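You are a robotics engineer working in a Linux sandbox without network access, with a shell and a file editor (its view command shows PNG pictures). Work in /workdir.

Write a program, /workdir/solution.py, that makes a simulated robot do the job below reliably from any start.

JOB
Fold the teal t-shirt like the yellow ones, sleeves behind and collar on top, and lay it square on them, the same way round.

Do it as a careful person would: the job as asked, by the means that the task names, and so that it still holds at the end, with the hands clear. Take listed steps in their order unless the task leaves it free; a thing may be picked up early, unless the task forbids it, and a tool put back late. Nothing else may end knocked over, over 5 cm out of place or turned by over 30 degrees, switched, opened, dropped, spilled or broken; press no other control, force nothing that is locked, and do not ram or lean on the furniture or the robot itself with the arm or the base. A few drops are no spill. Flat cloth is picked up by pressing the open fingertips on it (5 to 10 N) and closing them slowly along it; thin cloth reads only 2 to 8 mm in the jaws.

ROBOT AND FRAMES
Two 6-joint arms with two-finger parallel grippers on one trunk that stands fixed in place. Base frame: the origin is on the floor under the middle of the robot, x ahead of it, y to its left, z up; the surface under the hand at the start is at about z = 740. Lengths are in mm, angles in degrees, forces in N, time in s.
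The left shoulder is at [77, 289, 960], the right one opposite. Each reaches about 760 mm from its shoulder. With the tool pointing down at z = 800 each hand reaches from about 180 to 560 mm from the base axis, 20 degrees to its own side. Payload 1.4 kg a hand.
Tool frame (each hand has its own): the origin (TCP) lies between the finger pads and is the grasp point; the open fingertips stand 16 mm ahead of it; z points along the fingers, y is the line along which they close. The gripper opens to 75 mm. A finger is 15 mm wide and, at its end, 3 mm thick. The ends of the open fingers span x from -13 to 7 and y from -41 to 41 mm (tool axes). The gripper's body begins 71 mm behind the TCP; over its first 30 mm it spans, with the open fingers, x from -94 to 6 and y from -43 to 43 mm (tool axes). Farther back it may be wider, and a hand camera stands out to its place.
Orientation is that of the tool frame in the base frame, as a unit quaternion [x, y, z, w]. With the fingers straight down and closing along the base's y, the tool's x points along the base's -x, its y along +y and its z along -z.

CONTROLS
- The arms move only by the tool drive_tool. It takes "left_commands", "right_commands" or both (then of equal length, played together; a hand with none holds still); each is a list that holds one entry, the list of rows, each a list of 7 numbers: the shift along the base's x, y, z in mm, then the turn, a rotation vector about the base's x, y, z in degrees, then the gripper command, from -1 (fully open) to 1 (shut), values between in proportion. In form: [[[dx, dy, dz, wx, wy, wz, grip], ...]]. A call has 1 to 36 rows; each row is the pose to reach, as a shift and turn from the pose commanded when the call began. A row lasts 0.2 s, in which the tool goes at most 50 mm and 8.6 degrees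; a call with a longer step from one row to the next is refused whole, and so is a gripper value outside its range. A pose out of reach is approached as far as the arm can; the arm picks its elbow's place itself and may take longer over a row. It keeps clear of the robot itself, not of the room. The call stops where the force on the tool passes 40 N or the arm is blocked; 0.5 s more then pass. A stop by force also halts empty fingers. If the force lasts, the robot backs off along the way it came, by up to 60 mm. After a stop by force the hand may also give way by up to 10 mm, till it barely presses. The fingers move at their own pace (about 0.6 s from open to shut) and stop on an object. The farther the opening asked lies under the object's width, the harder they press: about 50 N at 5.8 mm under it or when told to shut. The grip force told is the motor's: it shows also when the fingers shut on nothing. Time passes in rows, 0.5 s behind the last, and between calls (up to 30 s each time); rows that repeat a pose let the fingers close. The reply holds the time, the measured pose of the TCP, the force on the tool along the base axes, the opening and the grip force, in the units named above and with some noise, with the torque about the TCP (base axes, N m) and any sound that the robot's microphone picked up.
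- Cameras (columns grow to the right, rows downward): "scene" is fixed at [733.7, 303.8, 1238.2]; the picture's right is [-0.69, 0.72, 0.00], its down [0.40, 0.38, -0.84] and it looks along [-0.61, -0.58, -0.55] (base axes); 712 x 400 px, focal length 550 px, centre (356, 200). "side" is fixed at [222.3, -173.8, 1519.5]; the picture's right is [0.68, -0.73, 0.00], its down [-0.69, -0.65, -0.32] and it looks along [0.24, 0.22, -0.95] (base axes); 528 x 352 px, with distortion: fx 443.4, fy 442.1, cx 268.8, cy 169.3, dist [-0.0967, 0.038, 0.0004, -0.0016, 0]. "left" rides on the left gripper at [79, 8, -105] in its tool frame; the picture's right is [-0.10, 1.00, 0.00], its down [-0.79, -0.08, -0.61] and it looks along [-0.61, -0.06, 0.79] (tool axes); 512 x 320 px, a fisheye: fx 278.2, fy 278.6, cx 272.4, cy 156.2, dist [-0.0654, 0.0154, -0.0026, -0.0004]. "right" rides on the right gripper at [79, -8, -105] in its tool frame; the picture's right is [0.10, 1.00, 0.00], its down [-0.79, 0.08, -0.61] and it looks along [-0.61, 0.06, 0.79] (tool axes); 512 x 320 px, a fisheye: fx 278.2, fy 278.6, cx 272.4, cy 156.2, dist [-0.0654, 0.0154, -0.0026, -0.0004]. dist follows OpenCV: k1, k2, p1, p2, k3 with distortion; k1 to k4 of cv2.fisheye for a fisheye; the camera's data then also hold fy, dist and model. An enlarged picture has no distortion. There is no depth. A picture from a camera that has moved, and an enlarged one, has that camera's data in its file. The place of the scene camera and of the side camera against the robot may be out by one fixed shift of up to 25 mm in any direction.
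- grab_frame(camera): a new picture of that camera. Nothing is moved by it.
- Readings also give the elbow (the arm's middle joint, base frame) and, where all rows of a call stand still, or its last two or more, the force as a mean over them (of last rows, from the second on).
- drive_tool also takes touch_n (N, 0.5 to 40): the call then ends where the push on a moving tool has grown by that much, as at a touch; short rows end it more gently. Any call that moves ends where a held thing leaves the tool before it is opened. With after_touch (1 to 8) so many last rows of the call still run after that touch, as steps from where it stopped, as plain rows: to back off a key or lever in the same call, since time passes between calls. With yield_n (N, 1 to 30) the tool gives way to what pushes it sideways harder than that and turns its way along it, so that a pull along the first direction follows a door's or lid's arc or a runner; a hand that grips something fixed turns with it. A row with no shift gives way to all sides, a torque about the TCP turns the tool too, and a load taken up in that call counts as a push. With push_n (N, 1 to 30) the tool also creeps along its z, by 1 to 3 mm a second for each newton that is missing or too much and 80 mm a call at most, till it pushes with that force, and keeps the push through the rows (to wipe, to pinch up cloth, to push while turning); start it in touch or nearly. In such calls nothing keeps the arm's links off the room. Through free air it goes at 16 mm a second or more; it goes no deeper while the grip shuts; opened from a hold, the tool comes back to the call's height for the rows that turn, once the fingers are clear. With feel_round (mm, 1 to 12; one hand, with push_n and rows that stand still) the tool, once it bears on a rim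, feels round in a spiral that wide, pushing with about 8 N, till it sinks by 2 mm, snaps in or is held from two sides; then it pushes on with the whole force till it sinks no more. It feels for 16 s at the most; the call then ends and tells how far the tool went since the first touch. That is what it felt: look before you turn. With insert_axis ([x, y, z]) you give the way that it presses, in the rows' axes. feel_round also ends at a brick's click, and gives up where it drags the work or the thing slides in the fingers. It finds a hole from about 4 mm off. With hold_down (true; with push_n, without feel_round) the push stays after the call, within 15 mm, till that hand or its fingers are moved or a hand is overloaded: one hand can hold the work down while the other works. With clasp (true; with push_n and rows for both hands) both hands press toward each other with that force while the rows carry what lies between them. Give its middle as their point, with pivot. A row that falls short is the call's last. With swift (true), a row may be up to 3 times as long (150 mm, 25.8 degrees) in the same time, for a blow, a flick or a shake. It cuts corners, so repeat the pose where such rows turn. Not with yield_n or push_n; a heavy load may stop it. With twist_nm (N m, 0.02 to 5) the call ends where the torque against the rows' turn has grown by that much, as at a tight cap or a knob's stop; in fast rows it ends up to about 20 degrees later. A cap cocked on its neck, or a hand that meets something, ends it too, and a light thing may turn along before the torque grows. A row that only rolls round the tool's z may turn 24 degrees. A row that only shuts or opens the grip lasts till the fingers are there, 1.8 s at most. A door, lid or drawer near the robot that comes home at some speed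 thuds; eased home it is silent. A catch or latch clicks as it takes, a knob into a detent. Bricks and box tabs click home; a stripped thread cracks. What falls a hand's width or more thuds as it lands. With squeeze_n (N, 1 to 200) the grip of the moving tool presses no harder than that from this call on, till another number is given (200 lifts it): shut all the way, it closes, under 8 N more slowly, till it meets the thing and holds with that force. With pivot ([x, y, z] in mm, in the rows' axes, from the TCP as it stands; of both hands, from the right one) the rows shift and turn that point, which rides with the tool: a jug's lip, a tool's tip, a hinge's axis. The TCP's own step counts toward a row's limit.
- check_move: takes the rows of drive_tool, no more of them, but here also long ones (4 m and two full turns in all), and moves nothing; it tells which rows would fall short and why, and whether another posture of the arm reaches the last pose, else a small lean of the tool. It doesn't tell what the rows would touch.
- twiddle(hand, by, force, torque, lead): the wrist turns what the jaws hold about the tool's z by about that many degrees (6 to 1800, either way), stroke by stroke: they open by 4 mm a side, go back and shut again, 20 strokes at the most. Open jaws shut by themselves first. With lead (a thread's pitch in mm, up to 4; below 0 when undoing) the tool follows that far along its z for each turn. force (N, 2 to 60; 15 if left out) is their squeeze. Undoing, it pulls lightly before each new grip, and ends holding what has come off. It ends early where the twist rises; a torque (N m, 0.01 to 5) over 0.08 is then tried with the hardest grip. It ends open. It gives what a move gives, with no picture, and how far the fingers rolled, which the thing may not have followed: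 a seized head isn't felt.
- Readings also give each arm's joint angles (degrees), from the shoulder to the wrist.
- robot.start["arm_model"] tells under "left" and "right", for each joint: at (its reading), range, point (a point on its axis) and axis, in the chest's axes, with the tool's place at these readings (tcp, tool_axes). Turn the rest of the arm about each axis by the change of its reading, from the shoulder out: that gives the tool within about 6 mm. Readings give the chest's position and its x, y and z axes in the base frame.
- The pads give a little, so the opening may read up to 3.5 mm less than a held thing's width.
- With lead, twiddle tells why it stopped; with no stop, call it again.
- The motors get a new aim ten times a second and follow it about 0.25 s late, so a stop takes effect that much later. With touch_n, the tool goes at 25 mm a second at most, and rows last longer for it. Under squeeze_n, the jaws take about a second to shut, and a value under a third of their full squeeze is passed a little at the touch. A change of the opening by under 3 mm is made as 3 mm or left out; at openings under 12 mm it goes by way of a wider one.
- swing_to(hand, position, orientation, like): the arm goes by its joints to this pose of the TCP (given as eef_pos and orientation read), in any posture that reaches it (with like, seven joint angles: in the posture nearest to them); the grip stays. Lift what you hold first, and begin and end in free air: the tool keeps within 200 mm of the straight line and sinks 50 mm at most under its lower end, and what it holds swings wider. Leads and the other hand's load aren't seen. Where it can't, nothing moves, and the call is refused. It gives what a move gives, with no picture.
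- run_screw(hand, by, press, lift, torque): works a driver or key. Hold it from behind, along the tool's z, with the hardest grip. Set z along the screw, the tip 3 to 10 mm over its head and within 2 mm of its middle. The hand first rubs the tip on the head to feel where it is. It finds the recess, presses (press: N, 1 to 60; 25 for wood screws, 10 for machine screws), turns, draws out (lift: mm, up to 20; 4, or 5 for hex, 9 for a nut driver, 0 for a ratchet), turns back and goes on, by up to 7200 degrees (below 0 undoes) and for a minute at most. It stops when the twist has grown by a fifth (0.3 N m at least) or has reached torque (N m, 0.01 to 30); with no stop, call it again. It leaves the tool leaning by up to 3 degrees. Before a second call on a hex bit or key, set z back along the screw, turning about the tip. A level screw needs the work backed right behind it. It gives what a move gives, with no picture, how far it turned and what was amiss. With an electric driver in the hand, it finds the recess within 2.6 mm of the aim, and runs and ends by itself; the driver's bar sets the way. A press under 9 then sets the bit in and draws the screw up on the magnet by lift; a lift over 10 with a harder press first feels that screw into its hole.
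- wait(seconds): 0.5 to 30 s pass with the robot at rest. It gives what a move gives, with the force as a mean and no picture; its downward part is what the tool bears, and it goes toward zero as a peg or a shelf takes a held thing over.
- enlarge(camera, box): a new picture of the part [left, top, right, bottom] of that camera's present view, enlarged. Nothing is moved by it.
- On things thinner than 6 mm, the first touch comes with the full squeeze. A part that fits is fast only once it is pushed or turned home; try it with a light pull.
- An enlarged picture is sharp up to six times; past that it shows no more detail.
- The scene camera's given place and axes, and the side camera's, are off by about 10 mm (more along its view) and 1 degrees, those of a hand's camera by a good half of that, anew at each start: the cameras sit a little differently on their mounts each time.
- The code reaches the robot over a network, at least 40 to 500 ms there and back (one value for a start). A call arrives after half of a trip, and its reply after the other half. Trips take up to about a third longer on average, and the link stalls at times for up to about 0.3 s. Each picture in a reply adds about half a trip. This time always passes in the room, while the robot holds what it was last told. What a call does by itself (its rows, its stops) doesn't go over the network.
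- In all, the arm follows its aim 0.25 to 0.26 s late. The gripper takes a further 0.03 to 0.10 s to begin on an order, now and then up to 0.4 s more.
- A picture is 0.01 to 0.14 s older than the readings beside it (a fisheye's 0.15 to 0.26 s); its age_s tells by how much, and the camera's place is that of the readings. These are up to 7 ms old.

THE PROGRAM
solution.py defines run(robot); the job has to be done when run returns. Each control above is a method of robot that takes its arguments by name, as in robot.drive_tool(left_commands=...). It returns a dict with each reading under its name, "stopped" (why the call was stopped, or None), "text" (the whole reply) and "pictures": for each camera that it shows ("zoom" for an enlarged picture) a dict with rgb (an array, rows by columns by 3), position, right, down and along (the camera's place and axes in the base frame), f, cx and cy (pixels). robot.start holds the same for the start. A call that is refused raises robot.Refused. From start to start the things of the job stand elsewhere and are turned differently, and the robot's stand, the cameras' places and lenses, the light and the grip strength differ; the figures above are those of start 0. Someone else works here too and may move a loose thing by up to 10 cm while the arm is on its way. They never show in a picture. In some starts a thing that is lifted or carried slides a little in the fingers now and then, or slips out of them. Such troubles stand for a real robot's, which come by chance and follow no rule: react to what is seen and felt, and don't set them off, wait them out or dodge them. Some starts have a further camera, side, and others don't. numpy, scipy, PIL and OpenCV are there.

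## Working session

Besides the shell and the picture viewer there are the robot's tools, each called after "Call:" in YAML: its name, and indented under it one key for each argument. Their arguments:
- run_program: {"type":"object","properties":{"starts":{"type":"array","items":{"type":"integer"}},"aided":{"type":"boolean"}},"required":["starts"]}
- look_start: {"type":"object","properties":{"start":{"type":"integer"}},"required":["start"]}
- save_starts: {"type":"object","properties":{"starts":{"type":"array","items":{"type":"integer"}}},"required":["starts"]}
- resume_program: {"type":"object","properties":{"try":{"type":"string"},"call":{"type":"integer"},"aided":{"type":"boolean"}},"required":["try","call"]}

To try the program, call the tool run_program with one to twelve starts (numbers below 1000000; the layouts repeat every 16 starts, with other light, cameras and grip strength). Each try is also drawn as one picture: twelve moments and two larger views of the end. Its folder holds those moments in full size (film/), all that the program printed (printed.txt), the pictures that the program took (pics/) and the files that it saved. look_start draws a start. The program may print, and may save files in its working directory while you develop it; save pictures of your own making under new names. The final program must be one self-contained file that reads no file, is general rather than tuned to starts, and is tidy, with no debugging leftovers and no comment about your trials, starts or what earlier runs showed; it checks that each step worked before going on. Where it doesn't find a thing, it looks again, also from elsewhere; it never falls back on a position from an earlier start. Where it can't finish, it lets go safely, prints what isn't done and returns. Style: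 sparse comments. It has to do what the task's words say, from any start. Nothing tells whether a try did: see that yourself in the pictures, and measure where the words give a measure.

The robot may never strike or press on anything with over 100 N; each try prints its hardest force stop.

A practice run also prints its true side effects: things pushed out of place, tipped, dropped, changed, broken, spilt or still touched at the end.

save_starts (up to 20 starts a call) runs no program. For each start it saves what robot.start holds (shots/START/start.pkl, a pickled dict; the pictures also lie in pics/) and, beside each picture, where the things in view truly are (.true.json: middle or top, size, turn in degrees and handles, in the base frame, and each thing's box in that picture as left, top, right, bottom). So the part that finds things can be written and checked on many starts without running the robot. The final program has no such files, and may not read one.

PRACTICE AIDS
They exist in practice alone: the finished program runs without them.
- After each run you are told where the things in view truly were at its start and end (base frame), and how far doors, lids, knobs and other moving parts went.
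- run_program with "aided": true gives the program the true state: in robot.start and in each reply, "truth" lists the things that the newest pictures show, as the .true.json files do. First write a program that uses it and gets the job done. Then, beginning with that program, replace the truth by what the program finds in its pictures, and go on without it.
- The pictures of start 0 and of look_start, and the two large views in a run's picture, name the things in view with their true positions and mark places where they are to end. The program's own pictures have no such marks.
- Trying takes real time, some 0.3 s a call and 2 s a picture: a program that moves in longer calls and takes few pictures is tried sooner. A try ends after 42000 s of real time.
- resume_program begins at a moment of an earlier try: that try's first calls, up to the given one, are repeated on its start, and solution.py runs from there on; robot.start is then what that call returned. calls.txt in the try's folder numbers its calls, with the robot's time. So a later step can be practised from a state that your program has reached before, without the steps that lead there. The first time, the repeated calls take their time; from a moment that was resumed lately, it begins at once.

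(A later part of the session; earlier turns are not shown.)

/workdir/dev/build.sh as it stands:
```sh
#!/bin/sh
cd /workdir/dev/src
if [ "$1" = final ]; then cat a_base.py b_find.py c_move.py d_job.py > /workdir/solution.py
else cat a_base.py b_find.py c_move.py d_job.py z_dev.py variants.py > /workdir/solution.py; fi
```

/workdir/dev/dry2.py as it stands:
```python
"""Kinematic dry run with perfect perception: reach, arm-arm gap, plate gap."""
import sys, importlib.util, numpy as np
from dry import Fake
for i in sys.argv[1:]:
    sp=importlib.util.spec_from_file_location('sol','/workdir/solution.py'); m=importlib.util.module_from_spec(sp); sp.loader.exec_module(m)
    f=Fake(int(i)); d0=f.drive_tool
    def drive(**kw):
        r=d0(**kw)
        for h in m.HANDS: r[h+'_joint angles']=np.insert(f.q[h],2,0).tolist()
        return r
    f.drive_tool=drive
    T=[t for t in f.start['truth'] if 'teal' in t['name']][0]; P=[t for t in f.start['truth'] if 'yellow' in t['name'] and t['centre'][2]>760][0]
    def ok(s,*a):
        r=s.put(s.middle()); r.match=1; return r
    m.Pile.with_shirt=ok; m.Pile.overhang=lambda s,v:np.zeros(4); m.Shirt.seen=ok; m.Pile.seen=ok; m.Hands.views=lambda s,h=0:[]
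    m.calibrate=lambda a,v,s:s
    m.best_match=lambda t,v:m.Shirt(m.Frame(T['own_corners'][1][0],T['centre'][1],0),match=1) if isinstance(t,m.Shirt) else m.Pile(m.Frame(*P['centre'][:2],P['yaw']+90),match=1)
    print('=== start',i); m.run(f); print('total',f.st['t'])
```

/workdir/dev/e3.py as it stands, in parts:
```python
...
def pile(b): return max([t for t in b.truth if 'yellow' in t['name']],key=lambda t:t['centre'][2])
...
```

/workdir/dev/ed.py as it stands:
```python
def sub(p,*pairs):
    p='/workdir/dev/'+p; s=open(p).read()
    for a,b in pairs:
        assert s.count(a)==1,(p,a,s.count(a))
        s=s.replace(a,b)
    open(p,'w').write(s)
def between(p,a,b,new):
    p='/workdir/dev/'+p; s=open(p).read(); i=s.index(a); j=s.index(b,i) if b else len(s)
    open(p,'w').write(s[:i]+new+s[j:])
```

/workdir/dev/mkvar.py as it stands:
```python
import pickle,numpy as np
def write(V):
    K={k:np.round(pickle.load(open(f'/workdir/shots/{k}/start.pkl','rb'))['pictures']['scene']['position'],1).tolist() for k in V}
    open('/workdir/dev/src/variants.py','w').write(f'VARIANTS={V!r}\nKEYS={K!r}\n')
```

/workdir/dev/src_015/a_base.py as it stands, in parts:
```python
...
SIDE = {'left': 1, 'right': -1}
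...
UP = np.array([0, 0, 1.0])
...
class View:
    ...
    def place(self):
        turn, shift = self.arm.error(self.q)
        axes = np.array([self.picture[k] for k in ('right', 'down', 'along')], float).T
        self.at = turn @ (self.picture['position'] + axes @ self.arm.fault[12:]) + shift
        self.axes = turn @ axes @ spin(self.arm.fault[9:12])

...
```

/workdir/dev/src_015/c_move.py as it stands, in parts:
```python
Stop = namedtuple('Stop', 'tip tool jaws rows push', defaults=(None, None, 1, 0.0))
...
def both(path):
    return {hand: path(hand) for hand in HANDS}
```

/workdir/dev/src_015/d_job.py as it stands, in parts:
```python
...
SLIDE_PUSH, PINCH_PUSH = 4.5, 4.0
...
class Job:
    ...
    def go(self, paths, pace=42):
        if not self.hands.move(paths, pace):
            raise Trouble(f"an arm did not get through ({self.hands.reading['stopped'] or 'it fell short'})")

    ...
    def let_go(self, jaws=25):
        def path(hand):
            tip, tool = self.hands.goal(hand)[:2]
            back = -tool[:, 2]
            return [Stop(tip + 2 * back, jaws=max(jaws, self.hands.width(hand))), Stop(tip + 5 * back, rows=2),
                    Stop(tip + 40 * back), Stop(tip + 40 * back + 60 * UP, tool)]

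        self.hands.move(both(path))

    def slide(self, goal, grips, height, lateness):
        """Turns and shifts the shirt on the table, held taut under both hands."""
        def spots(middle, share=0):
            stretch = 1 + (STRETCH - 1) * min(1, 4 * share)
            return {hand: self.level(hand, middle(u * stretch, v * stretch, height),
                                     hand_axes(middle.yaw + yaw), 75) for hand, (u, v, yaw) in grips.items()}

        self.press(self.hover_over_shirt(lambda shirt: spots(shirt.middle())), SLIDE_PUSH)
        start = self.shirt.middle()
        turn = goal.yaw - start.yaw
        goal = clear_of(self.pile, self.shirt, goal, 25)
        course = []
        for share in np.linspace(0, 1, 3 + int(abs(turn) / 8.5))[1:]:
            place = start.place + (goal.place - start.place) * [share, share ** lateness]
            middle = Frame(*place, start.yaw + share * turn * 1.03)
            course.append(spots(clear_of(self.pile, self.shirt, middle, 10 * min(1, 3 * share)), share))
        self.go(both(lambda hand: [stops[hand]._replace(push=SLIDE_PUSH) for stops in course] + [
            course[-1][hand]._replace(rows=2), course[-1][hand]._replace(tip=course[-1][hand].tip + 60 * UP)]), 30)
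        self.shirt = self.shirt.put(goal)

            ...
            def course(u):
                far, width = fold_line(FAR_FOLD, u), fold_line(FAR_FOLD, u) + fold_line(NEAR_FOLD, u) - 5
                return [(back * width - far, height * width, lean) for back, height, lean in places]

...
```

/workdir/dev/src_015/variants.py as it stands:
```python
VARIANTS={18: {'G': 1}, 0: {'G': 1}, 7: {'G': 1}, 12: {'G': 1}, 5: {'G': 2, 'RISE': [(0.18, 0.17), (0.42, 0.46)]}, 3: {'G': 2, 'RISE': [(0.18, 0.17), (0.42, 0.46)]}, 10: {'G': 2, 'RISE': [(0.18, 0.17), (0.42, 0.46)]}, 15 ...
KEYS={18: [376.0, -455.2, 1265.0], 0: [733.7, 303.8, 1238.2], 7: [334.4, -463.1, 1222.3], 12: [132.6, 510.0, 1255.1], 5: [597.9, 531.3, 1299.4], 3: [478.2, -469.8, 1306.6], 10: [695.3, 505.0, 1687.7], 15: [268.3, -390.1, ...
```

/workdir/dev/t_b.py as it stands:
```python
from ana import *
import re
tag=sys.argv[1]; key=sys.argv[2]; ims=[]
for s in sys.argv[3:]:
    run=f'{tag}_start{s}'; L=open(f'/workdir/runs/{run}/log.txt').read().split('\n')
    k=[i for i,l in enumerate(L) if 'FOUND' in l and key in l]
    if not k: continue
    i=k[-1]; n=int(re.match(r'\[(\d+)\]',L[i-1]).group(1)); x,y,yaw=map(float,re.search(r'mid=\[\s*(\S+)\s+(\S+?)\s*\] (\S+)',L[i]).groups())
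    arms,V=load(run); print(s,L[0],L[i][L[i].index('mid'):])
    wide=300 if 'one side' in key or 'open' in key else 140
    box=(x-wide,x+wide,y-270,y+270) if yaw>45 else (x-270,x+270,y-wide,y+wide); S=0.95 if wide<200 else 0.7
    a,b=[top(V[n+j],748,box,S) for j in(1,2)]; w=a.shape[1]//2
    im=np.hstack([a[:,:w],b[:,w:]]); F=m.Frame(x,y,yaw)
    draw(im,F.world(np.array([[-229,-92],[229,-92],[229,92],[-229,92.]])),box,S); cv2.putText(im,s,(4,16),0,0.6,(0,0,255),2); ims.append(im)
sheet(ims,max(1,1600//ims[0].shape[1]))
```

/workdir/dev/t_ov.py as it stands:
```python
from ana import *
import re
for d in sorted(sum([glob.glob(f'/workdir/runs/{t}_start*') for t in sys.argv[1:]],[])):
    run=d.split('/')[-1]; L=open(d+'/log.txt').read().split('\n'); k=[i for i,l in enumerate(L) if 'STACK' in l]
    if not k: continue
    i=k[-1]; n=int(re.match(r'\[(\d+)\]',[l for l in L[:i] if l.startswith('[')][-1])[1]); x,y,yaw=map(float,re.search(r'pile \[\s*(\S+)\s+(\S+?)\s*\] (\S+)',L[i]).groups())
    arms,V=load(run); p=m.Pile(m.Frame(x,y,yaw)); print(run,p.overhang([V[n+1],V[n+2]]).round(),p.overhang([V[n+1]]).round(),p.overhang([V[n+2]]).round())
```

```bash
cd /workdir/dev; PYTHONPATH=. python3 /tmp/e.py && ./build.sh && (GAP=25 OMP_NUM_THREADS=1 python3 dry2.py 0 1 2 3 4 5 6 7 | grep -E "DRY|Not done|total|Error|===" > /tmp/d1 & GAP=25 OMP_NUM_THREADS=1 python3 dry2.py 8 9 10 11 12 13 14 15 | grep -E "DRY|Not done|total|Error|===" > /tmp/d2; wait); cat /tmp/d1 /tmp/d2 | cut -c1-200; OMP_NUM_THREADS=1 python3 t_ov.py 014 015
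```

```text
=== start 0
DRY t=79.6 rows=29 ikerr=0 gap=(22, 'fore', 'wrist', 28) low=36 plate=70 qL=[ 22.  62.  45.  52.  86. -11.] qR=[ 50.  50.  72.  50.  73. 110.]
DRY t=84.6 rows=21 ikerr=0 gap=(-18, 'grip', 'wrist', 9) low=124 plate=104 qL=[ 16.  25.  75.  81.  91. -65.] qR=[ 42.  42.  48.  78.  91. -39.]
DRY t=110.0 rows=13 ikerr=0 gap=(24, 'grip', 'grip', 11) low=152 plate=138 qL=[ 13.  34.  91.  50.  65. -80.] qR=[ 40.  51.  63.  49.  71. -45.]
DRY t=111.2 rows=2 ikerr=0 gap=(24, 'grip', 'grip', 0) low=152 plate=223 qL=[ 13.  34.  91.  50.  65. -80.] qR=[ 40.  51.  63.  49.  71. -45.]
total 165.4
=== start 1
DRY t=80.2 rows=29 ikerr=0 gap=(20, 'fore', 'wrist', 28) low=35 plate=72 qL=[ 20.  64.  39.  57.  85. -13.] qR=[ 52.  55.  63.  54.  73. 112.]
DRY t=85.6 rows=23 ikerr=0 gap=(-15, 'grip', 'wrist', 12) low=124 plate=90 qL=[ 12.  23.  77.  80.  91. -69.] qR=[ 44.  44.  45.  76.  91. -36.]
DRY t=110.4 rows=13 ikerr=0 gap=(23, 'grip', 'grip', 11) low=151 plate=145 qL=[  9.  33.  93.  51.  64. -84.] qR=[ 42.  57.  52.  52.  72. -43.]
DRY t=111.6 rows=2 ikerr=0 gap=(23, 'grip', 'grip', 0) low=151 plate=223 qL=[  9.  33.  93.  51.  64. -84.] qR=[ 42.  57.  52.  52.  72. -43.]
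total 164.2
=== start 2
DRY t=80.6 rows=29 ikerr=0 gap=(18, 'fore', 'wrist', 28) low=34 plate=81 qL=[ 19.  65.  38.  55.  84. -13.] qR=[ 51.  57.  58.  57.  73. 111.]
DRY t=86.0 rows=23 ikerr=0 gap=(-5, 'grip', 'wrist', 13) low=116 plate=87 qL=[ 11.  27.  72.  82.  91. -69.] qR=[ 43.  42.  47.  71.  91. -38.]
total 148.8
=== start 3
DRY t=79.6 rows=29 ikerr=0 gap=(20, 'fore', 'wrist', 28) low=35 plate=69 qL=[ 20.  64.  39.  57.  85. -13.] qR=[ 52.  55.  63.  54.  73. 112.]
DRY t=84.8 rows=22 ikerr=0 gap=(-15, 'grip', 'wrist', 12) low=124 plate=91 qL=[ 12.  23.  77.  80.  91. -68.] qR=[ 44.  43.  46.  75.  91. -37.]
total 206.2
=== start 4
DRY t=80.6 rows=29 ikerr=0 gap=(20, 'fore', 'wrist', 28) low=35 plate=72 qL=[ 20.  64.  39.  57.  85. -13.] qR=[ 52.  55.  63.  54.  73. 112.]
DRY t=86.0 rows=23 ikerr=0 gap=(-15, 'grip', 'wrist', 12) low=124 plate=89 qL=[ 12.  23.  77.  80.  91. -69.] qR=[ 44.  44.  45.  76.  91. -36.]
total 206.8
=== start 5
DRY t=79.8 rows=29 ikerr=0 gap=(18, 'fore', 'wrist', 28) low=34 plate=78 qL=[ 19.  65.  39.  55.  84. -13.] qR=[ 51.  57.  58.  57.  73. 111.]
DRY t=85.2 rows=23 ikerr=0 gap=(-5, 'grip', 'wrist', 12) low=116 plate=87 qL=[ 11.  27.  72.  82.  91. -69.] qR=[ 43.  42.  48.  71.  91. -38.]
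total 177.6
=== start 6
DRY t=80.4 rows=29 ikerr=0 gap=(20, 'fore', 'wrist', 28) low=35 plate=72 qL=[ 20.  64.  39.  57.  85. -13.] qR=[ 52.  55.  63.  54.  73. 112.]
DRY t=85.8 rows=23 ikerr=0 gap=(-15, 'grip', 'wrist', 12) low=124 plate=89 qL=[ 12.  23.  77.  80.  91. -69.] qR=[ 44.  44.  45.  76.  91. -36.]
total 164.2
=== start 7
DRY t=79.8 rows=29 ikerr=0 gap=(20, 'fore', 'wrist', 28) low=35 plate=69 qL=[ 20.  64.  39.  57.  85. -13.] qR=[ 52.  55.  63.  54.  73. 112.]
DRY t=85.0 rows=22 ikerr=0 gap=(-15, 'grip', 'wrist', 12) low=124 plate=91 qL=[ 12.  23.  77.  80.  91. -68.] qR=[ 44.  43.  46.  75.  91. -37.]
total 175.6
=== start 8
DRY t=80.0 rows=29 ikerr=0 gap=(18, 'fore', 'wrist', 28) low=34 plate=78 qL=[ 19.  65.  38.  55.  84. -13.] qR=[ 51.  57.  58.  57.  73. 111.]
DRY t=85.4 rows=23 ikerr=0 gap=(-5, 'grip', 'wrist', 12) low=117 plate=87 qL=[ 11.  27.  72.  82.  91. -69.] qR=[ 43.  42.  48.  71.  91. -38.]
total 163.4
=== start 9
DRY t=80.6 rows=29 ikerr=0 gap=(22, 'fore', 'wrist', 28) low=36 plate=72 qL=[ 22.  62.  45.  52.  86. -11.] qR=[ 50.  50.  72.  50.  73. 110.]
DRY t=85.6 rows=21 ikerr=0 gap=(-19, 'grip', 'wrist', 9) low=124 plate=104 qL=[ 15.  25.  75.  80.  91. -65.] qR=[ 42.  42.  47.  78.  91. -38.]
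DRY t=111.4 rows=13 ikerr=0 gap=(24, 'grip', 'grip', 11) low=152 plate=137 qL=[ 13.  34.  92.  49.  65. -80.] qR=[ 40.  52.  61.  50.  71. -45.]
DRY t=112.6 rows=2 ikerr=0 gap=(24, 'grip', 'grip', 0) low=152 plate=223 qL=[ 13.  34.  92.  49.  65. -80.] qR=[ 40.  52.  61.  50.  71. -45.]
total 166.6
=== start 10
DRY t=79.6 rows=29 ikerr=0 gap=(20, 'fore', 'wrist', 28) low=35 plate=69 qL=[ 20.  64.  39.  57.  85. -13.] qR=[ 52.  55.  63.  54.  73. 112.]
DRY t=84.8 rows=22 ikerr=0 gap=(-15, 'grip', 'wrist', 12) low=124 plate=91 qL=[ 12.  23.  77.  80.  91. -68.] qR=[ 44.  43.  46.  75.  91. -37.]
total 176.6
=== start 11
DRY t=79.8 rows=29 ikerr=0 gap=(22, 'fore', 'wrist', 28) low=36 plate=70 qL=[ 22.  62.  45.  52.  86. -11.] qR=[ 50.  50.  72.  50.  73. 110.]
DRY t=84.8 rows=21 ikerr=0 gap=(-18, 'grip', 'wrist', 9) low=124 plate=104 qL=[ 16.  25.  75.  81.  91. -65.] qR=[ 42.  42.  48.  78.  91. -39.]
DRY t=111.0 rows=13 ikerr=0 gap=(23, 'grip', 'grip', 11) low=151 plate=140 qL=[ 13.  34.  91.  50.  65. -80.] qR=[ 40.  51.  63.  48.  71. -45.]
DRY t=112.2 rows=2 ikerr=0 gap=(23, 'grip', 'grip', 0) low=151 plate=222 qL=[ 13.  34.  91.  50.  65. -80.] qR=[ 40.  51.  63.  48.  71. -45.]
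total 165.8
=== start 12
DRY t=79.8 rows=29 ikerr=0 gap=(20, 'fore', 'wrist', 28) low=35 plate=69 qL=[ 20.  64.  39.  57.  85. -13.] qR=[ 52.  55.  63.  54.  73. 112.]
DRY t=85.0 rows=22 ikerr=0 gap=(-15, 'grip', 'wrist', 12) low=124 plate=91 qL=[ 12.  23.  77.  80.  91. -68.] qR=[ 44.  43.  46.  75.  91. -37.]
DRY t=109.8 rows=13 ikerr=0 gap=(24, 'grip', 'grip', 11) low=152 plate=140 qL=[ 10.  34.  92.  51.  65. -84.] qR=[ 42.  56.  54.  52.  72. -43.]
DRY t=111.0 rows=2 ikerr=0 gap=(24, 'grip', 'grip', 0) low=152 plate=222 qL=[ 10.  34.  92.  51.  65. -84.] qR=[ 42.  56.  54.  52.  72. -43.]
total 163.6
=== start 13
DRY t=80.4 rows=29 ikerr=0 gap=(20, 'fore', 'wrist', 28) low=35 plate=72 qL=[ 20.  64.  39.  57.  85. -13.] qR=[ 52.  55.  63.  54.  73. 112.]
DRY t=85.8 rows=23 ikerr=0 gap=(-15, 'grip', 'wrist', 12) low=124 plate=90 qL=[ 12.  23.  77.  80.  91. -69.] qR=[ 44.  44.  45.  76.  91. -36.]
total 176.6
=== start 14
DRY t=80.6 rows=29 ikerr=0 gap=(20, 'fore', 'wrist', 28) low=35 plate=72 qL=[ 20.  64.  39.  57.  85. -13.] qR=[ 52.  55.  63.  54.  74. 112.]
DRY t=86.0 rows=23 ikerr=0 gap=(-15, 'grip', 'wrist', 12) low=124 plate=90 qL=[ 12.  23.  77.  80.  91. -69.] qR=[ 44.  44.  45.  76.  91. -36.]
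total 164.4
=== start 15
DRY t=80.2 rows=29 ikerr=0 gap=(20, 'fore', 'wrist', 28) low=35 plate=69 qL=[ 20.  64.  39.  57.  85. -13.] qR=[ 52.  55.  63.  54.  73. 112.]
DRY t=85.4 rows=22 ikerr=0 gap=(-15, 'grip', 'wrist', 12) low=124 plate=91 qL=[ 12.  23.  77.  80.  91. -68.] qR=[ 44.  43.  46.  75.  91. -37.]
total 191.4
014_start12 [-17.   4.   4. -10.] [-17.  15.   7. -10.] [-8.  4.  4.  8.]
014_start14 [-14.  22.  -7. -11.] [-14.  23.   4. -11.] [-7. 22. -7. -7.]
014_start15 [-4. -2. -7.  3.] [-1. -2. -7. 12.] [-4. 15. -2.  3.]
014_start18 [-13.  -2.   4.  -9.] [-13.  -2.   4.  -9.] [-10.  12.   5.  -5.]
014_start2 [-6.  5.  0. -2.] [-6.  9.  0. -2.] [-4.  5.  2. 10.]
014_start21 [-10.  10.   3.   7.] [-2. 10. 10. 18.] [-10.  13.   3.   7.]
014_start24 [-10.   9.   2.  -2.] [-10.   9.   2.  -2.] [-4. 13.  6. -1.]
014_start34 [-10.  14.  -3.  11.] [-8. 14.  7. 28.] [-10.  24.  -3.  11.]
014_start40 [-8. -0.  1. -2.] [-8. -0.  1. 10.] [-8. 26.  5. -2.]
014_start5 [-13.   1.   0.   7.] [-5.  1.  6.  9.] [-13.   4.   0.   7.]
014_start6 [-8. 15. -5. -1.] [-8. 22.  3. -1.] [-3. 15. -5.  6.]
014_start8 [-4. 19. -3. -2.] [-4. 20.  7. -2.] [-3. 19. -3.  5.]
015_start0 [-17.  14.   3.   7.] [-17.  14.   3.   7.] [-13.  17.   3.  13.]
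015_start10 [-13.  25.   4.  11.] [-13.  27.   5.  11.] [-9. 25.  4. 22.]
015_start12 [-19.   7.   5.   3.] [-16.  18.   5.   3.] [-19.   7.   6.  11.]
015_start13 [-9. 21. -4.  0.] [-6. 25.  2.  0.] [-9. 21. -4.  8.]
015_start15 [-8. 14. -5.  1.] [-8. 14. -4.  1.] [-0. 27. -5.  6.]
015_start18 [-13.  24.   0.   1.] [-13.  24.   8.   1.] [-6. 29.  0.  2.]
015_start3 [-7. 20. -7.  8.] [-7. 20. -5.  8.] [-7. 29. -7. 10.]
015_start34 [-8. 26.  2. 13.] [-6. 26.  7. 17.] [-8. 30.  2. 13.]
015_start4 [-10.  25.  -0.  10.] [-10.  25.   3.  16.] [-8. 25. -0. 10.]
015_start5 [-11.  10.  -2.   8.] [-8. 12.  8. 10.] [-11.  10.  -2.   8.]
015_start7 [-14.  23.  -3.  -1.] [-14.  23.  -3.  -1.] [-4. 42.  1.  4.]
015_start9 [-10.  21.  -1.  13.] [-10.  36.   3.  16.] [-5. 21. -1. 13.]
```

```bash
cd /workdir/dev; cat > /tmp/e.py <<'E'
from ed import *
sub('src/d_job.py',
('(80.0, 88.0), (82.0, 94.0)','(81.0, 89.0), (82.0, 92.0)'),
('-84.0, 1.5, 33.0','-86.0, 2.0, 33.0'),
('(pile.place[0] - 360), 0, LAY_TURN','(pile.place[0] - 360), 2, LAY_TURN'),
('''        self.go(both(lambda hand: [stops[hand]._replace(push=SLIDE_PUSH) for stops in course] + [
            course[-1][hand]._replace(rows=2), course[-1][hand]._replace(tip=course[-1][hand].tip + 60 * UP)]), 30)
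''','''
        def path(hand):
            last = course[-1][hand]
            return [stops[hand]._replace(push=SLIDE_PUSH) for stops in course] + [
                last._replace(rows=2), Stop(last.tip + 30 * UP), Stop(last.tip + [0, 100 * SIDE[hand], 70], last.tool)]

        self.go(both(path), 30)
'''))
E
PYTHONPATH=. python3 /tmp/e.py && ./build.sh && (GAP=23 OMP_NUM_THREADS=1 python3 dry2.py 0 1 2 3 4 5 6 7 | grep -E "DRY|Not done|Error|===" > /tmp/d1 & GAP=23 OMP_NUM_THREADS=1 python3 dry2.py 8 9 10 11 12 13 14 15 | grep -E "DRY|Not done|Error|===" > /tmp/d2; wait); cat /tmp/d1 /tmp/d2 | cut -c1-200
```

```text
=== start 0
=== start 1
=== start 2
=== start 3
=== start 4
=== start 5
=== start 6
=== start 7
=== start 8
=== start 9
=== start 10
=== start 11
=== start 12
=== start 13
=== start 14
=== start 15
```

```bash
cd /workdir/dev; python3 -c "
import mkvar
V={}
for s in(7,12,0,5): V[s]={'G':1}
for s in(10,3,9,2): V[s]={'FAR_END':-0.05}
for s in(4,15,6,13): V[s]={'FAR_END':-0.05,'CROSS_GRIP':68.0}
mkvar.write(V)"; ./build.sh; OMP_NUM_THREADS=1 python3 dry2.py 4 | grep -E "DRY|Not done|Error|total|start"
```

```text
=== start 4
start 4 0.0 {'FAR_END': -0.05, 'CROSS_GRIP': 68.0}
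total 206.8
```

Call:
run_program:
  starts: [7,12,0,5,10,3,9,2,4,15,6,13]
  aided: true

```text
start 7: the program ran to its end; ended at 260 s after 130 calls; force stops 0; side effects: none; picture: runs/016_start7/film.png
truly, at the start (base frame, mm): teal t-shirt middle [424.0, 85.0, 742.0], its own corners (two of the hem, then the upper outer ends) [[193.0, 252.0, 742.0], [193.0, -81.0, 742.0], [539.0, -167.0, 743.0], [539.0, 337.0, 743.0]], the middle of its top edge [627.0, 85.0, 742.0], 100% lying open; folded yellow t-shirt middle [306.0, -248.0, 771.0], turned -93.0 degrees; folded yellow t-shirt middle [316.0, -248.0, 750.0], turned -95.0 degrees; wooden tray middle [353.0, 525.0, 752.0], turned -90.0 degrees
truly, at the end (base frame, mm): teal t-shirt middle [307.0, -247.0, 793.0], its own corners (two of the hem, then the upper outer ends) [[408.0, -192.0, 789.0], [403.0, -272.0, 791.0], [351.0, -190.0, 795.0], [349.0, -293.0, 791.0]], the middle of its top edge [417.0, -266.0, 788.0], 27% lying open; folded yellow t-shirt middle [312.0, -249.0, 771.0], turned -92.0 degrees; folded yellow t-shirt middle [321.0, -249.0, 750.0], turned -92.0 degrees; wooden tray middle [353.0, 525.0, 752.0], turned -90.0 degrees

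start 12: the program ran to its end; ended at 217 s after 125 calls; force stops 0; side effects: none; picture: runs/016_start12/film.png
truly, at the start (base frame, mm): teal t-shirt middle [474.0, 35.0, 742.0], its own corners (two of the hem, then the upper outer ends) [[242.0, 202.0, 742.0], [243.0, -131.0, 742.0], [589.0, -217.0, 743.0], [589.0, 288.0, 743.0]], the middle of its top edge [677.0, 35.0, 742.0], 100% lying open; folded yellow t-shirt middle [399.0, -347.0, 771.0], turned -89.0 degrees; folded yellow t-shirt middle [409.0, -343.0, 750.0], turned -92.0 degrees; wooden tray middle [403.0, 475.0, 752.0], turned -90.0 degrees
truly, at the end (base frame, mm): teal t-shirt middle [379.0, -338.0, 793.0], its own corners (two of the hem, then the upper outer ends) [[482.0, -282.0, 789.0], [480.0, -364.0, 791.0], [415.0, -280.0, 795.0], [425.0, -387.0, 790.0]], the middle of its top edge [488.0, -352.0, 790.0], 27% lying open; folded yellow t-shirt middle [386.0, -340.0, 771.0], turned -88.0 degrees; folded yellow t-shirt middle [398.0, -336.0, 750.0], turned -88.0 degrees; wooden tray middle [403.0, 475.0, 752.0], turned -90.0 degrees

start 0: the program ran to its end; ended at 230 s after 134 calls; force stops 0; side effects: none; picture: runs/016_start0/film.png
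truly, at the start (base frame, mm): teal t-shirt middle [474.0, -65.0, 742.0], its own corners (two of the hem, then the upper outer ends) [[243.0, 102.0, 742.0], [243.0, -231.0, 742.0], [589.0, -317.0, 743.0], [589.0, 187.0, 743.0]], the middle of its top edge [677.0, -65.0, 742.0], 100% lying open; folded yellow t-shirt middle [394.0, -444.0, 771.0], turned -85.0 degrees; folded yellow t-shirt middle [407.0, -436.0, 750.0], turned -88.0 degrees; wooden tray middle [403.0, 375.0, 752.0], turned -90.0 degrees
truly, at the end (base frame, mm): teal t-shirt middle [399.0, -427.0, 794.0], its own corners (two of the hem, then the upper outer ends) [[503.0, -416.0, 789.0], [490.0, -432.0, 791.0], [434.0, -355.0, 787.0], [448.0, -472.0, 791.0]], the middle of its top edge [510.0, -400.0, 791.0], 27% lying open; folded yellow t-shirt middle [402.0, -430.0, 771.0], turned -84.0 degrees; wooden tray middle [403.0, 375.0, 752.0], turned -90.0 degrees; folded yellow t-shirt middle [414.0, -422.0, 750.0], turned -84.0 degrees

start 5: the program ran to its end; ended at 218 s after 121 calls; force stops 0; side effects: none; picture: runs/016_start5/film.png
truly, at the start (base frame, mm): teal t-shirt middle [524.0, 85.0, 742.0], its own corners (two of the hem, then the upper outer ends) [[293.0, 252.0, 742.0], [293.0, -81.0, 742.0], [639.0, -167.0, 743.0], [639.0, 337.0, 743.0]], the middle of its top edge [727.0, 85.0, 742.0], 100% lying open; wooden tray middle [453.0, 525.0, 752.0], turned -90.0 degrees; folded yellow t-shirt middle [523.0, -301.0, 771.0], turned -88.0 degrees; folded yellow t-shirt middle [533.0, -297.0, 750.0], turned -91.0 degrees
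truly, at the end (base frame, mm): teal t-shirt middle [497.0, -296.0, 794.0], its own corners (two of the hem, then the upper outer ends) [[588.0, -247.0, 787.0], [587.0, -316.0, 789.0], [542.0, -241.0, 795.0], [547.0, -348.0, 791.0]], the middle of its top edge [615.0, -301.0, 783.0], 28% lying open; folded yellow t-shirt middle [506.0, -303.0, 771.0], turned -91.0 degrees; folded yellow t-shirt middle [516.0, -304.0, 750.0], turned -92.0 degrees; wooden tray middle [453.0, 525.0, 752.0], turned -90.0 degrees

start 10: the program ran to its end; ended at 214 s after 108 calls; force stops 0; side effects: shirt pile was pushed out of place; picture: runs/016_start10/film.png
truly, at the start (base frame, mm): teal t-shirt middle [424.0, 85.0, 742.0], its own corners (two of the hem, then the upper outer ends) [[193.0, 252.0, 742.0], [193.0, -81.0, 742.0], [539.0, -167.0, 743.0], [539.0, 337.0, 743.0]], the middle of its top edge [627.0, 85.0, 742.0], 100% lying open; folded yellow t-shirt middle [322.0, -283.0, 771.0], turned -90.0 degrees; folded yellow t-shirt middle [332.0, -280.0, 750.0], turned -92.0 degrees; wooden tray middle [353.0, 525.0, 752.0], turned -90.0 degrees
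truly, at the end (base frame, mm): teal t-shirt middle [350.0, -102.0, 794.0], its own corners (two of the hem, then the upper outer ends) [[459.0, -56.0, 788.0], [448.0, -142.0, 789.0], [390.0, -63.0, 794.0], [372.0, -149.0, 791.0]], the middle of its top edge [457.0, -125.0, 788.0], 26% lying open; folded yellow t-shirt middle [355.0, -108.0, 771.0], turned -99.0 degrees; folded yellow t-shirt middle [362.0, -115.0, 750.0], turned -99.0 degrees

start 3: the program ran to its end; ended at 221 s after 128 calls; force stops 0; side effects: none; picture: runs/016_start3/film.png
truly, at the start (base frame, mm): teal t-shirt middle [474.0, -15.0, 742.0], its own corners (two of the hem, then the upper outer ends) [[243.0, 152.0, 742.0], [243.0, -181.0, 742.0], [589.0, -267.0, 743.0], [589.0, 237.0, 743.0]], the middle of its top edge [677.0, -15.0, 742.0], 100% lying open; folded yellow t-shirt middle [341.0, -395.0, 771.0], turned -86.0 degrees; folded yellow t-shirt middle [353.0, -388.0, 750.0], turned -88.0 degrees; wooden tray middle [403.0, 425.0, 752.0], turned -90.0 degrees
truly, at the end (base frame, mm): teal t-shirt middle [351.0, -391.0, 793.0], its own corners (two of the hem, then the upper outer ends) [[444.0, -328.0, 788.0], [448.0, -405.0, 789.0], [395.0, -326.0, 794.0], [401.0, -432.0, 791.0]], the middle of its top edge [460.0, -372.0, 783.0], 28% lying open; folded yellow t-shirt middle [350.0, -390.0, 771.0], turned -84.0 degrees; folded yellow t-shirt middle [361.0, -384.0, 750.0], turned -84.0 degrees; wooden tray middle [403.0, 425.0, 752.0], turned -90.0 degrees

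start 9: the program ran to its end; ended at 281 s after 136 calls; force stops 0; side effects: none; picture: runs/016_start9/film.png
truly, at the start (base frame, mm): teal t-shirt middle [474.0, -65.0, 742.0], its own corners (two of the hem, then the upper outer ends) [[243.0, 102.0, 742.0], [243.0, -231.0, 742.0], [589.0, -317.0, 743.0], [589.0, 187.0, 743.0]], the middle of its top edge [677.0, -65.0, 742.0], 100% lying open; folded yellow t-shirt middle [359.0, -445.0, 771.0], turned -91.0 degrees; folded yellow t-shirt middle [369.0, -443.0, 750.0], turned -93.0 degrees; wooden tray middle [403.0, 375.0, 752.0], turned -90.0 degrees
truly, at the end (base frame, mm): teal t-shirt middle [373.0, -427.0, 792.0], its own corners (two of the hem, then the upper outer ends) [[472.0, -388.0, 791.0], [478.0, -489.0, 788.0], [413.0, -366.0, 795.0], [412.0, -467.0, 790.0]], the middle of its top edge [485.0, -433.0, 786.0], 29% lying open; folded yellow t-shirt middle [382.0, -434.0, 771.0], turned -93.0 degrees; wooden tray middle [403.0, 375.0, 752.0], turned -90.0 degrees; folded yellow t-shirt middle [392.0, -434.0, 750.0], turned -93.0 degrees

start 2: the program ran to its end; ended at 185 s after 107 calls; force stops 0; side effects: none; picture: runs/016_start2/film.png
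truly, at the start (base frame, mm): teal t-shirt middle [524.0, 85.0, 742.0], its own corners (two of the hem, then the upper outer ends) [[292.0, 252.0, 742.0], [293.0, -81.0, 742.0], [639.0, -167.0, 743.0], [639.0, 338.0, 743.0]], the middle of its top edge [727.0, 85.0, 742.0], 100% lying open; folded yellow t-shirt middle [411.0, -293.0, 771.0], turned -84.0 degrees; folded yellow t-shirt middle [423.0, -285.0, 750.0], turned -87.0 degrees; wooden tray middle [453.0, 525.0, 752.0], turned -90.0 degrees
truly, at the end (base frame, mm): teal t-shirt middle [410.0, -283.0, 795.0], its own corners (two of the hem, then the upper outer ends) [[513.0, -225.0, 787.0], [496.0, -292.0, 795.0], [452.0, -217.0, 796.0], [457.0, -337.0, 791.0]], the middle of its top edge [520.0, -277.0, 784.0], 26% lying open; folded yellow t-shirt middle [415.0, -282.0, 771.0], turned -87.0 degrees; folded yellow t-shirt middle [427.0, -278.0, 750.0], turned -87.0 degrees; wooden tray middle [453.0, 525.0, 752.0], turned -90.0 degrees

start 4: the program ran to its end; ended at 291 s after 139 calls; force stops 0; side effects: none; picture: runs/016_start4/film.png
truly, at the start (base frame, mm): teal t-shirt middle [424.0, -15.0, 742.0], its own corners (two of the hem, then the upper outer ends) [[192.0, 152.0, 742.0], [193.0, -181.0, 742.0], [539.0, -267.0, 743.0], [539.0, 238.0, 743.0]], the middle of its top edge [627.0, -15.0, 742.0], 100% lying open; folded yellow t-shirt middle [332.0, -368.0, 771.0], turned -85.0 degrees; folded yellow t-shirt middle [344.0, -361.0, 750.0], turned -87.0 degrees; wooden tray middle [353.0, 425.0, 752.0], turned -90.0 degrees
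truly, at the end (base frame, mm): teal t-shirt middle [339.0, -352.0, 792.0], its own corners (two of the hem, then the upper outer ends) [[424.0, -283.0, 791.0], [429.0, -360.0, 791.0], [393.0, -296.0, 795.0], [384.0, -378.0, 791.0]], the middle of its top edge [453.0, -337.0, 783.0], 30% lying open; folded yellow t-shirt middle [346.0, -358.0, 771.0], turned -83.0 degrees; folded yellow t-shirt middle [357.0, -348.0, 750.0], turned -83.0 degrees; wooden tray middle [353.0, 425.0, 752.0], turned -90.0 degrees

start 15: the program ran to its end; ended at 214 s after 137 calls; force stops 0; side effects: none; picture: runs/016_start15/film.png
truly, at the start (base frame, mm): teal t-shirt middle [474.0, 35.0, 742.0], its own corners (two of the hem, then the upper outer ends) [[242.0, 202.0, 742.0], [243.0, -131.0, 742.0], [589.0, -217.0, 743.0], [589.0, 288.0, 743.0]], the middle of its top edge [677.0, 35.0, 742.0], 100% lying open; wooden tray middle [403.0, 475.0, 752.0], turned -90.0 degrees; folded yellow t-shirt middle [356.0, -334.0, 771.0], turned -81.0 degrees; folded yellow t-shirt middle [368.0, -323.0, 750.0], turned -83.0 degrees
truly, at the end (base frame, mm): teal t-shirt middle [367.0, -342.0, 792.0], its own corners (two of the hem, then the upper outer ends) [[471.0, -273.0, 788.0], [479.0, -361.0, 790.0], [402.0, -283.0, 795.0], [411.0, -379.0, 791.0]], the middle of its top edge [468.0, -314.0, 789.0], 28% lying open; folded yellow t-shirt middle [370.0, -336.0, 771.0], turned -77.0 degrees; folded yellow t-shirt middle [379.0, -327.0, 750.0], turned -77.0 degrees; wooden tray middle [403.0, 475.0, 752.0], turned -90.0 degrees

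start 6: the program ran to its end; ended at 210 s after 121 calls; force stops 0; side effects: none; picture: runs/016_start6/film.png
truly, at the start (base frame, mm): teal t-shirt middle [474.0, -15.0, 742.0], its own corners (two of the hem, then the upper outer ends) [[243.0, 152.0, 742.0], [243.0, -181.0, 742.0], [589.0, -267.0, 743.0], [589.0, 237.0, 743.0]], the middle of its top edge [677.0, -15.0, 742.0], 100% lying open; folded yellow t-shirt middle [352.0, -383.0, 771.0], turned -95.0 degrees; folded yellow t-shirt middle [362.0, -385.0, 750.0], turned -97.0 degrees; wooden tray middle [403.0, 425.0, 752.0], turned -90.0 degrees
truly, at the end (base frame, mm): teal t-shirt middle [347.0, -373.0, 794.0], its own corners (two of the hem, then the upper outer ends) [[451.0, -380.0, 792.0], [441.0, -409.0, 791.0], [390.0, -311.0, 792.0], [386.0, -428.0, 792.0]], the middle of its top edge [459.0, -383.0, 793.0], 27% lying open; folded yellow t-shirt middle [353.0, -374.0, 771.0], turned -95.0 degrees; folded yellow t-shirt middle [363.0, -377.0, 750.0], turned -95.0 degrees; wooden tray middle [403.0, 425.0, 752.0], turned -90.0 degrees

start 13: the program ran to its end; ended at 218 s after 127 calls; force stops 0; side effects: none; picture: runs/016_start13/film.png
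truly, at the start (base frame, mm): teal t-shirt middle [474.0, 35.0, 742.0], its own corners (two of the hem, then the upper outer ends) [[242.0, 202.0, 742.0], [243.0, -131.0, 742.0], [589.0, -217.0, 743.0], [589.0, 288.0, 743.0]], the middle of its top edge [677.0, 35.0, 742.0], 100% lying open; folded yellow t-shirt middle [381.0, -324.0, 771.0], turned -79.0 degrees; folded yellow t-shirt middle [392.0, -312.0, 750.0], turned -82.0 degrees; wooden tray middle [403.0, 475.0, 752.0], turned -90.0 degrees
truly, at the end (base frame, mm): teal t-shirt middle [384.0, -309.0, 792.0], its own corners (two of the hem, then the upper outer ends) [[477.0, -256.0, 790.0], [482.0, -337.0, 791.0], [422.0, -240.0, 795.0], [432.0, -345.0, 791.0]], the middle of its top edge [495.0, -277.0, 784.0], 30% lying open; folded yellow t-shirt middle [390.0, -309.0, 771.0], turned -79.0 degrees; folded yellow t-shirt middle [400.0, -300.0, 750.0], turned -79.0 degrees; wooden tray middle [403.0, 475.0, 752.0], turned -90.0 degrees
```

```bash
cd /workdir/dev; OMP_NUM_THREADS=1 python3 t_s2.py 016 7 12 0 5 10 3 9 2 4 15 6 13; cp /tmp/m.png /tmp/m16.png; grep OVER ../runs/016_start*/log.txt; tail -12 ../runs/016_start10/log.txt | cut -c1-300; OMP_NUM_THREADS=1 python3 t_g.py 016;  OMP_NUM_THREADS=1 python3 t_b.py 016 narrowed 7 12 0 5 10 3 9 2 4 15 6 13 >/dev/null
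```

```text
7 {1} pile [ 339. -106.] -12.0 est [-1, 0] 0 centre [-5, 2] neck [105, -13] 788 corners [[94, 60], [92, -20], [37, 60], [38, -43]] top 821 upper=[ 5. -2. -3.] match=0.95
12 {1} pile [ 412. -112.] -1.0 est [0, -3] 1 centre [-6, 3] neck [101, -16] 790 corners [[98, 55], [93, -27], [32, 60], [37, -48]] top 818 upper=[ 1. -1. -2.] match=0.97
0 {1} pile [ 383. -137.] 4.0 est [-1, -1] 2 centre [-2, 3] neck [110, 17] 791 corners [[102, 3], [87, -12], [41, 70], [42, -47]] top 816 upper=[10.  3.  1.] match=0.93
5 {1} pile [457. -82.] 20.0 est [4, -5] 1 centre [-9, 7] neck [109, 3] 783 corners [[81, 57], [82, -12], [35, 62], [42, -45]] top 818 upper=[0. 6. 1.] match=0.84
3 {-0.05} pile [ 366. -110.] -4.0 est [0, -4] 2 centre [1, -1] neck [112, 7] 783 corners [[100, 52], [96, -23], [51, 60], [47, -46]] top 813 upper=[10.  4.  1.] match=1.00
9 {-0.05} pile [ 379. -145.] -2.0 est [-1, -1] 0 centre [-9, 6] neck [103, 5] 787 corners [[87, 49], [99, -51], [29, 68], [31, -33]] top 814 upper=[7. 1. 1.] match=0.96
2 {-0.05} pile [ 404. -105.] 4.0 est [-1, -2] 1 centre [-5, -1] neck [105, -1] 784 corners [[102, 51], [81, -15], [41, 63], [39, -57]] top 815 upper=[ 7.  0. -0.] match=0.91
4 {-0.05,68.0} pile [ 368. -109.] -7.0 est [3, 0] 1 centre [-6, 6] neck [108, 7] 783 corners [[87, 64], [82, -12], [54, 55], [35, -25]] top 812 upper=[6. 0. 1.] match=0.82
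15 {-0.05,68.0} pile [ 367. -105.] -2.0 est [-3, -5] 1 centre [-4, -5] neck [101, 1] 789 corners [[113, 39], [102, -47], [43, 45], [32, -51]] top 814 upper=[ 2. -1.  1.] match=0.99
6 {-0.05,68.0} pile [ 388. -113.] -6.0 est [0, 1] 1 centre [-6, 1] neck [107, -1] 793 corners [[98, 1], [90, -28], [32, 67], [38, -51]] top 818 upper=[ 5. -2. -1.] match=0.98
13 {-0.05,68.0} pile [ 370. -120.] 5.0 est [0, -2] 1 centre [-6, 3] neck [109, 12] 785 corners [[95, 36], [84, -46], [45, 62], [34, -43]] top 810 upper=[4. 4. 1.] match=0.99
../runs/016_start0/log.txt:   OVER [-10.   3.   2.   4.]
../runs/016_start12/log.txt:   OVER [-9.  9. -8.  3.]
../runs/016_start13/log.txt:   OVER [-7. -2. -5.  6.]
../runs/016_start15/log.txt:   OVER [-8.  5. -8.  2.]
../runs/016_start2/log.txt:   OVER [-7.  4. -0. -5.]
../runs/016_start3/log.txt:   OVER [-14.  -1.  -2.   7.]
../runs/016_start4/log.txt:   OVER [-6.  4. -2. 13.]
../runs/016_start5/log.txt:   OVER [  2. -13.  -6.  10.]
../runs/016_start6/log.txt:   OVER [-6.  1. -0. -2.]
../runs/016_start7/log.txt:   OVER [-14.   6.  -3.   2.]
../runs/016_start9/log.txt:   OVER [-7.  7.  1. 12.]
      TRUTH {"centre":[636,-127,782],"top_z":868,"own_corners":[[547,-44,742],[514,-117,742],[650,-86,749],[627,-164,741]],"lies_open":0.27,"neck":[738,-119,742]} pile (355.0, -108.0, -9.0) (363.0, -115.0, -9.0)
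[98] carry<draw rows=10 t=198.9 real=3918 | l [497, -56, 883] e=[0, -1, -2] F=[7, -5, -1] w=4.9 | r [483, -185, 886] e=[2, -1, 1] F=[7, 1, -1] w=4.6  
      scene pic 100
      TRUTH {"centre":[511,-123,806],"top_z":904,"own_corners":[[505,-73,742],[493,-132,742],[526,-84,768],[509,-168,773]],"lies_open":0.16,"neck":[594,-144,742]} pile (355.0, -108.0, -9.0) (363.0, -115.0, -9.0)
[101] carry<draw rows=19 t=204.8 real=4228 | l [282, -30, 808] e=[4, -1, 2] F=[2, 0, 3] w=4.9 | r [267, -160, 806] e=[4, -2, 0] F=[2, -2, 3] w=4.6  
      scene pic 103
      TRUTH {"centre":[351,-102,795],"top_z":829,"own_corners":[[459,-56,788],[448,-142,790],[390,-63,794],[372,-149,791]],"lies_open":0.25,"neck":[457,-125,788]} pile (355.0, -108.0, -9.0) (363.0, -115.0, -9.0)
[104] let_go<lay_on_pile rows=6 t=208.0 real=4322 | l [271, -22, 906] e=[6, -11, 7] F=[1, 1, -2] w=34.9 | r [254, -163, 907] e=[8, 10, 8] F=[0, 0, -1] w=35.5  
[105] check_stack<run rows=8 t=210.3 real=4328 | l [318, 8, 952] e=[-2, -9, -8] F=[-6, 6, -3] w=74.9 | r [329, -225, 957] e=[9, 7, -3] F=[-3, -1, -2] w=74.9  left hand out of reach, approached as far as the arm can
Not done: an arm did not get through (it fell short)
[106] let_go<run rows=6 t=212.4 real=4333 | l [312, 15, 1052] e=[-3, 5, 0] F=[0, 0, -1] w=74.9 | r [340, -228, 1061] e=[12, -1, 4] F=[-4, -4, -4] w=74.9  
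      TRUTH {"centre":[350,-102,794],"top_z":819,"own_corners":[[459,-56,788],[448,-142,789],[390,-63,794],[372,-149,791]],"lies_open":0.26,"neck":[457,-125,788]} pile (355.0, -108.0, -9.0) (362.0, -115.0, -9.0)
0   | dn-18 L 83, 77, 76 hem  36,-152 slL 339, -69, 1 z23 | dn -2 L 79, 81, 75 R 79, 83, 87 hem  17,  10 slL 346, -68, 1 slR 363,  52, 5 z27 | dn -6 L 80, 81, 68 R 77, 80, 77 hem  18,  10 slL 346, -66, 1 slR 362,  53, 5 z26
10  | dn -3 L 83, 84, 80 hem  31,-160 slL 336, -26, 1 z21 | dn -2 L 93, 85, 79 R 89, 85, 81 hem  37, -12 slL 334, -26, 1 slR 358,  42, 5 z26 | dn -0 L102, 99,100 R 91, 68, 69 hem  39, -30 slL 331, -22, 1 slR 356,  43, 4 z24
12  | dn -6 L 78, 79, 81 hem  44,-160 slL 341, -60, 2 z27 | dn-17 L 83, 72, 68 R 88, 95,103 hem  50,   1 slL 348, -56, 1 slR 362,  56, 5 z26 | dn-26 L 89, 73, 61 R100, 94,100 hem  55, -11 slL 346, -54, 1 slR 361,  56, 5 z25
13  | dn -7 L 84, 82, 80 hem  48,-158 slL 344, -64, 1 z24 | dn -6 L 86, 82, 84 R 88, 93,100 hem  40, -11 slL 350, -54, 1 slR 367,  64, 7 z25 | dn-10 L 95, 87, 80 R 96, 90, 95 hem  46, -34 slL 349, -53, 1 slR 368,  64, 6 z22
15  | dn-21 L 77, 74, 78 hem  33,-155 slL 349, -64, 1 z21 | dn -0 L 84, 83, 84 R 88, 93,105 hem  34, -10 slL 353, -59, 1 slR 372,  49, 5 z27 | dn  3 L 88, 92, 97 R 82, 90, 88 hem  24, -17 slL 354, -62, 2 slR 371,  48, 5 z27
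2   | dn -4 L 85, 79, 74 hem  31,-162 slL 340, -83, 1 z23 | dn  1 L 80, 80, 75 R 86, 85, 89 hem  23,  -5 slL 345, -78, 3 slR 362,  50, 5 z25 | dn -5 L 89, 76, 71 R 87, 87, 79 hem  16,  -6 slL 345, -81, 2 slR 361,  48, 5 z24
3   | dn -2 L 87, 86, 78 hem  46,-164 slL 343, -68, 1 z22 | dn  0 L 91, 83, 83 R 86, 86, 94 hem  54,   3 slL 348, -62, 2 slR 368,  56, 5 z24 | dn -5 L 89, 82, 80 R 80, 86, 84 hem  36,   5 slL 349, -61, 2 slR 367,  56, 5 z23
4   | dn  0 L 87, 89, 86 hem  56,-164 slL 346, -50, 1 z25 | dn -7 L 94, 91, 87 R 89, 94,102 hem  79,   1 slL 349, -35, 1 slR 366,  63, 5 z23 | dn-10 L 95, 96, 88 R 87, 91, 91 hem  64,  -6 slL 350, -32, 1 slR 366,  63, 5 z22
5   | dn -8 L 82, 84, 85 hem  35,-157 slL 340, -52, 1 z21 | dn-16 L 81, 79, 69 R 89, 89, 94 hem  44,   0 slL 347, -55, 1 slR 363,  54, 5 z27 | dn -3 L 83, 84, 85 R 89, 82, 77 hem  28, -16 slL 350, -60, 1 slR 359,  52, 5 z25
6   | dn -5 L 88, 84, 81 hem  56,-162 slL 343, -56, 7 z29 | dn -0 L 80, 85, 82 R 80, 77, 87 hem  34,   5 slL 350, -63, 6 slR 362,  55, 5 z25 | dn -4 L 79, 85, 81 R 75, 80, 73 hem  19,   2 slL 350, -63, 2 slR 361,  55, 5 z24
7   | dn -2 L 87, 88, 87 hem  51,-165 slL 343, -51, 1 z25 | dn-17 L 90, 84, 73 R 92, 88, 99 hem  56,  -2 slL 348, -45, 4 slR 360,  63, 5 z25 | dn-22 L 89, 84, 69 R 93, 92, 98 hem  53, -10 slL 347, -48, 2 slR 359,  61, 5 z25
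9   | dn  2 L 85, 88, 85 hem  55,-168 slL 347, -56, 1 z27 | dn -3 L 93, 89, 87 R 89, 83, 88 hem  53, -10 slL 351, -50, 1 slR 356,  57, 5 z25 | dn -0 L104, 92, 92 R 96, 80, 74 hem  42, -42 slL 353, -52, 1 slR 354,  54, 5 z25
```

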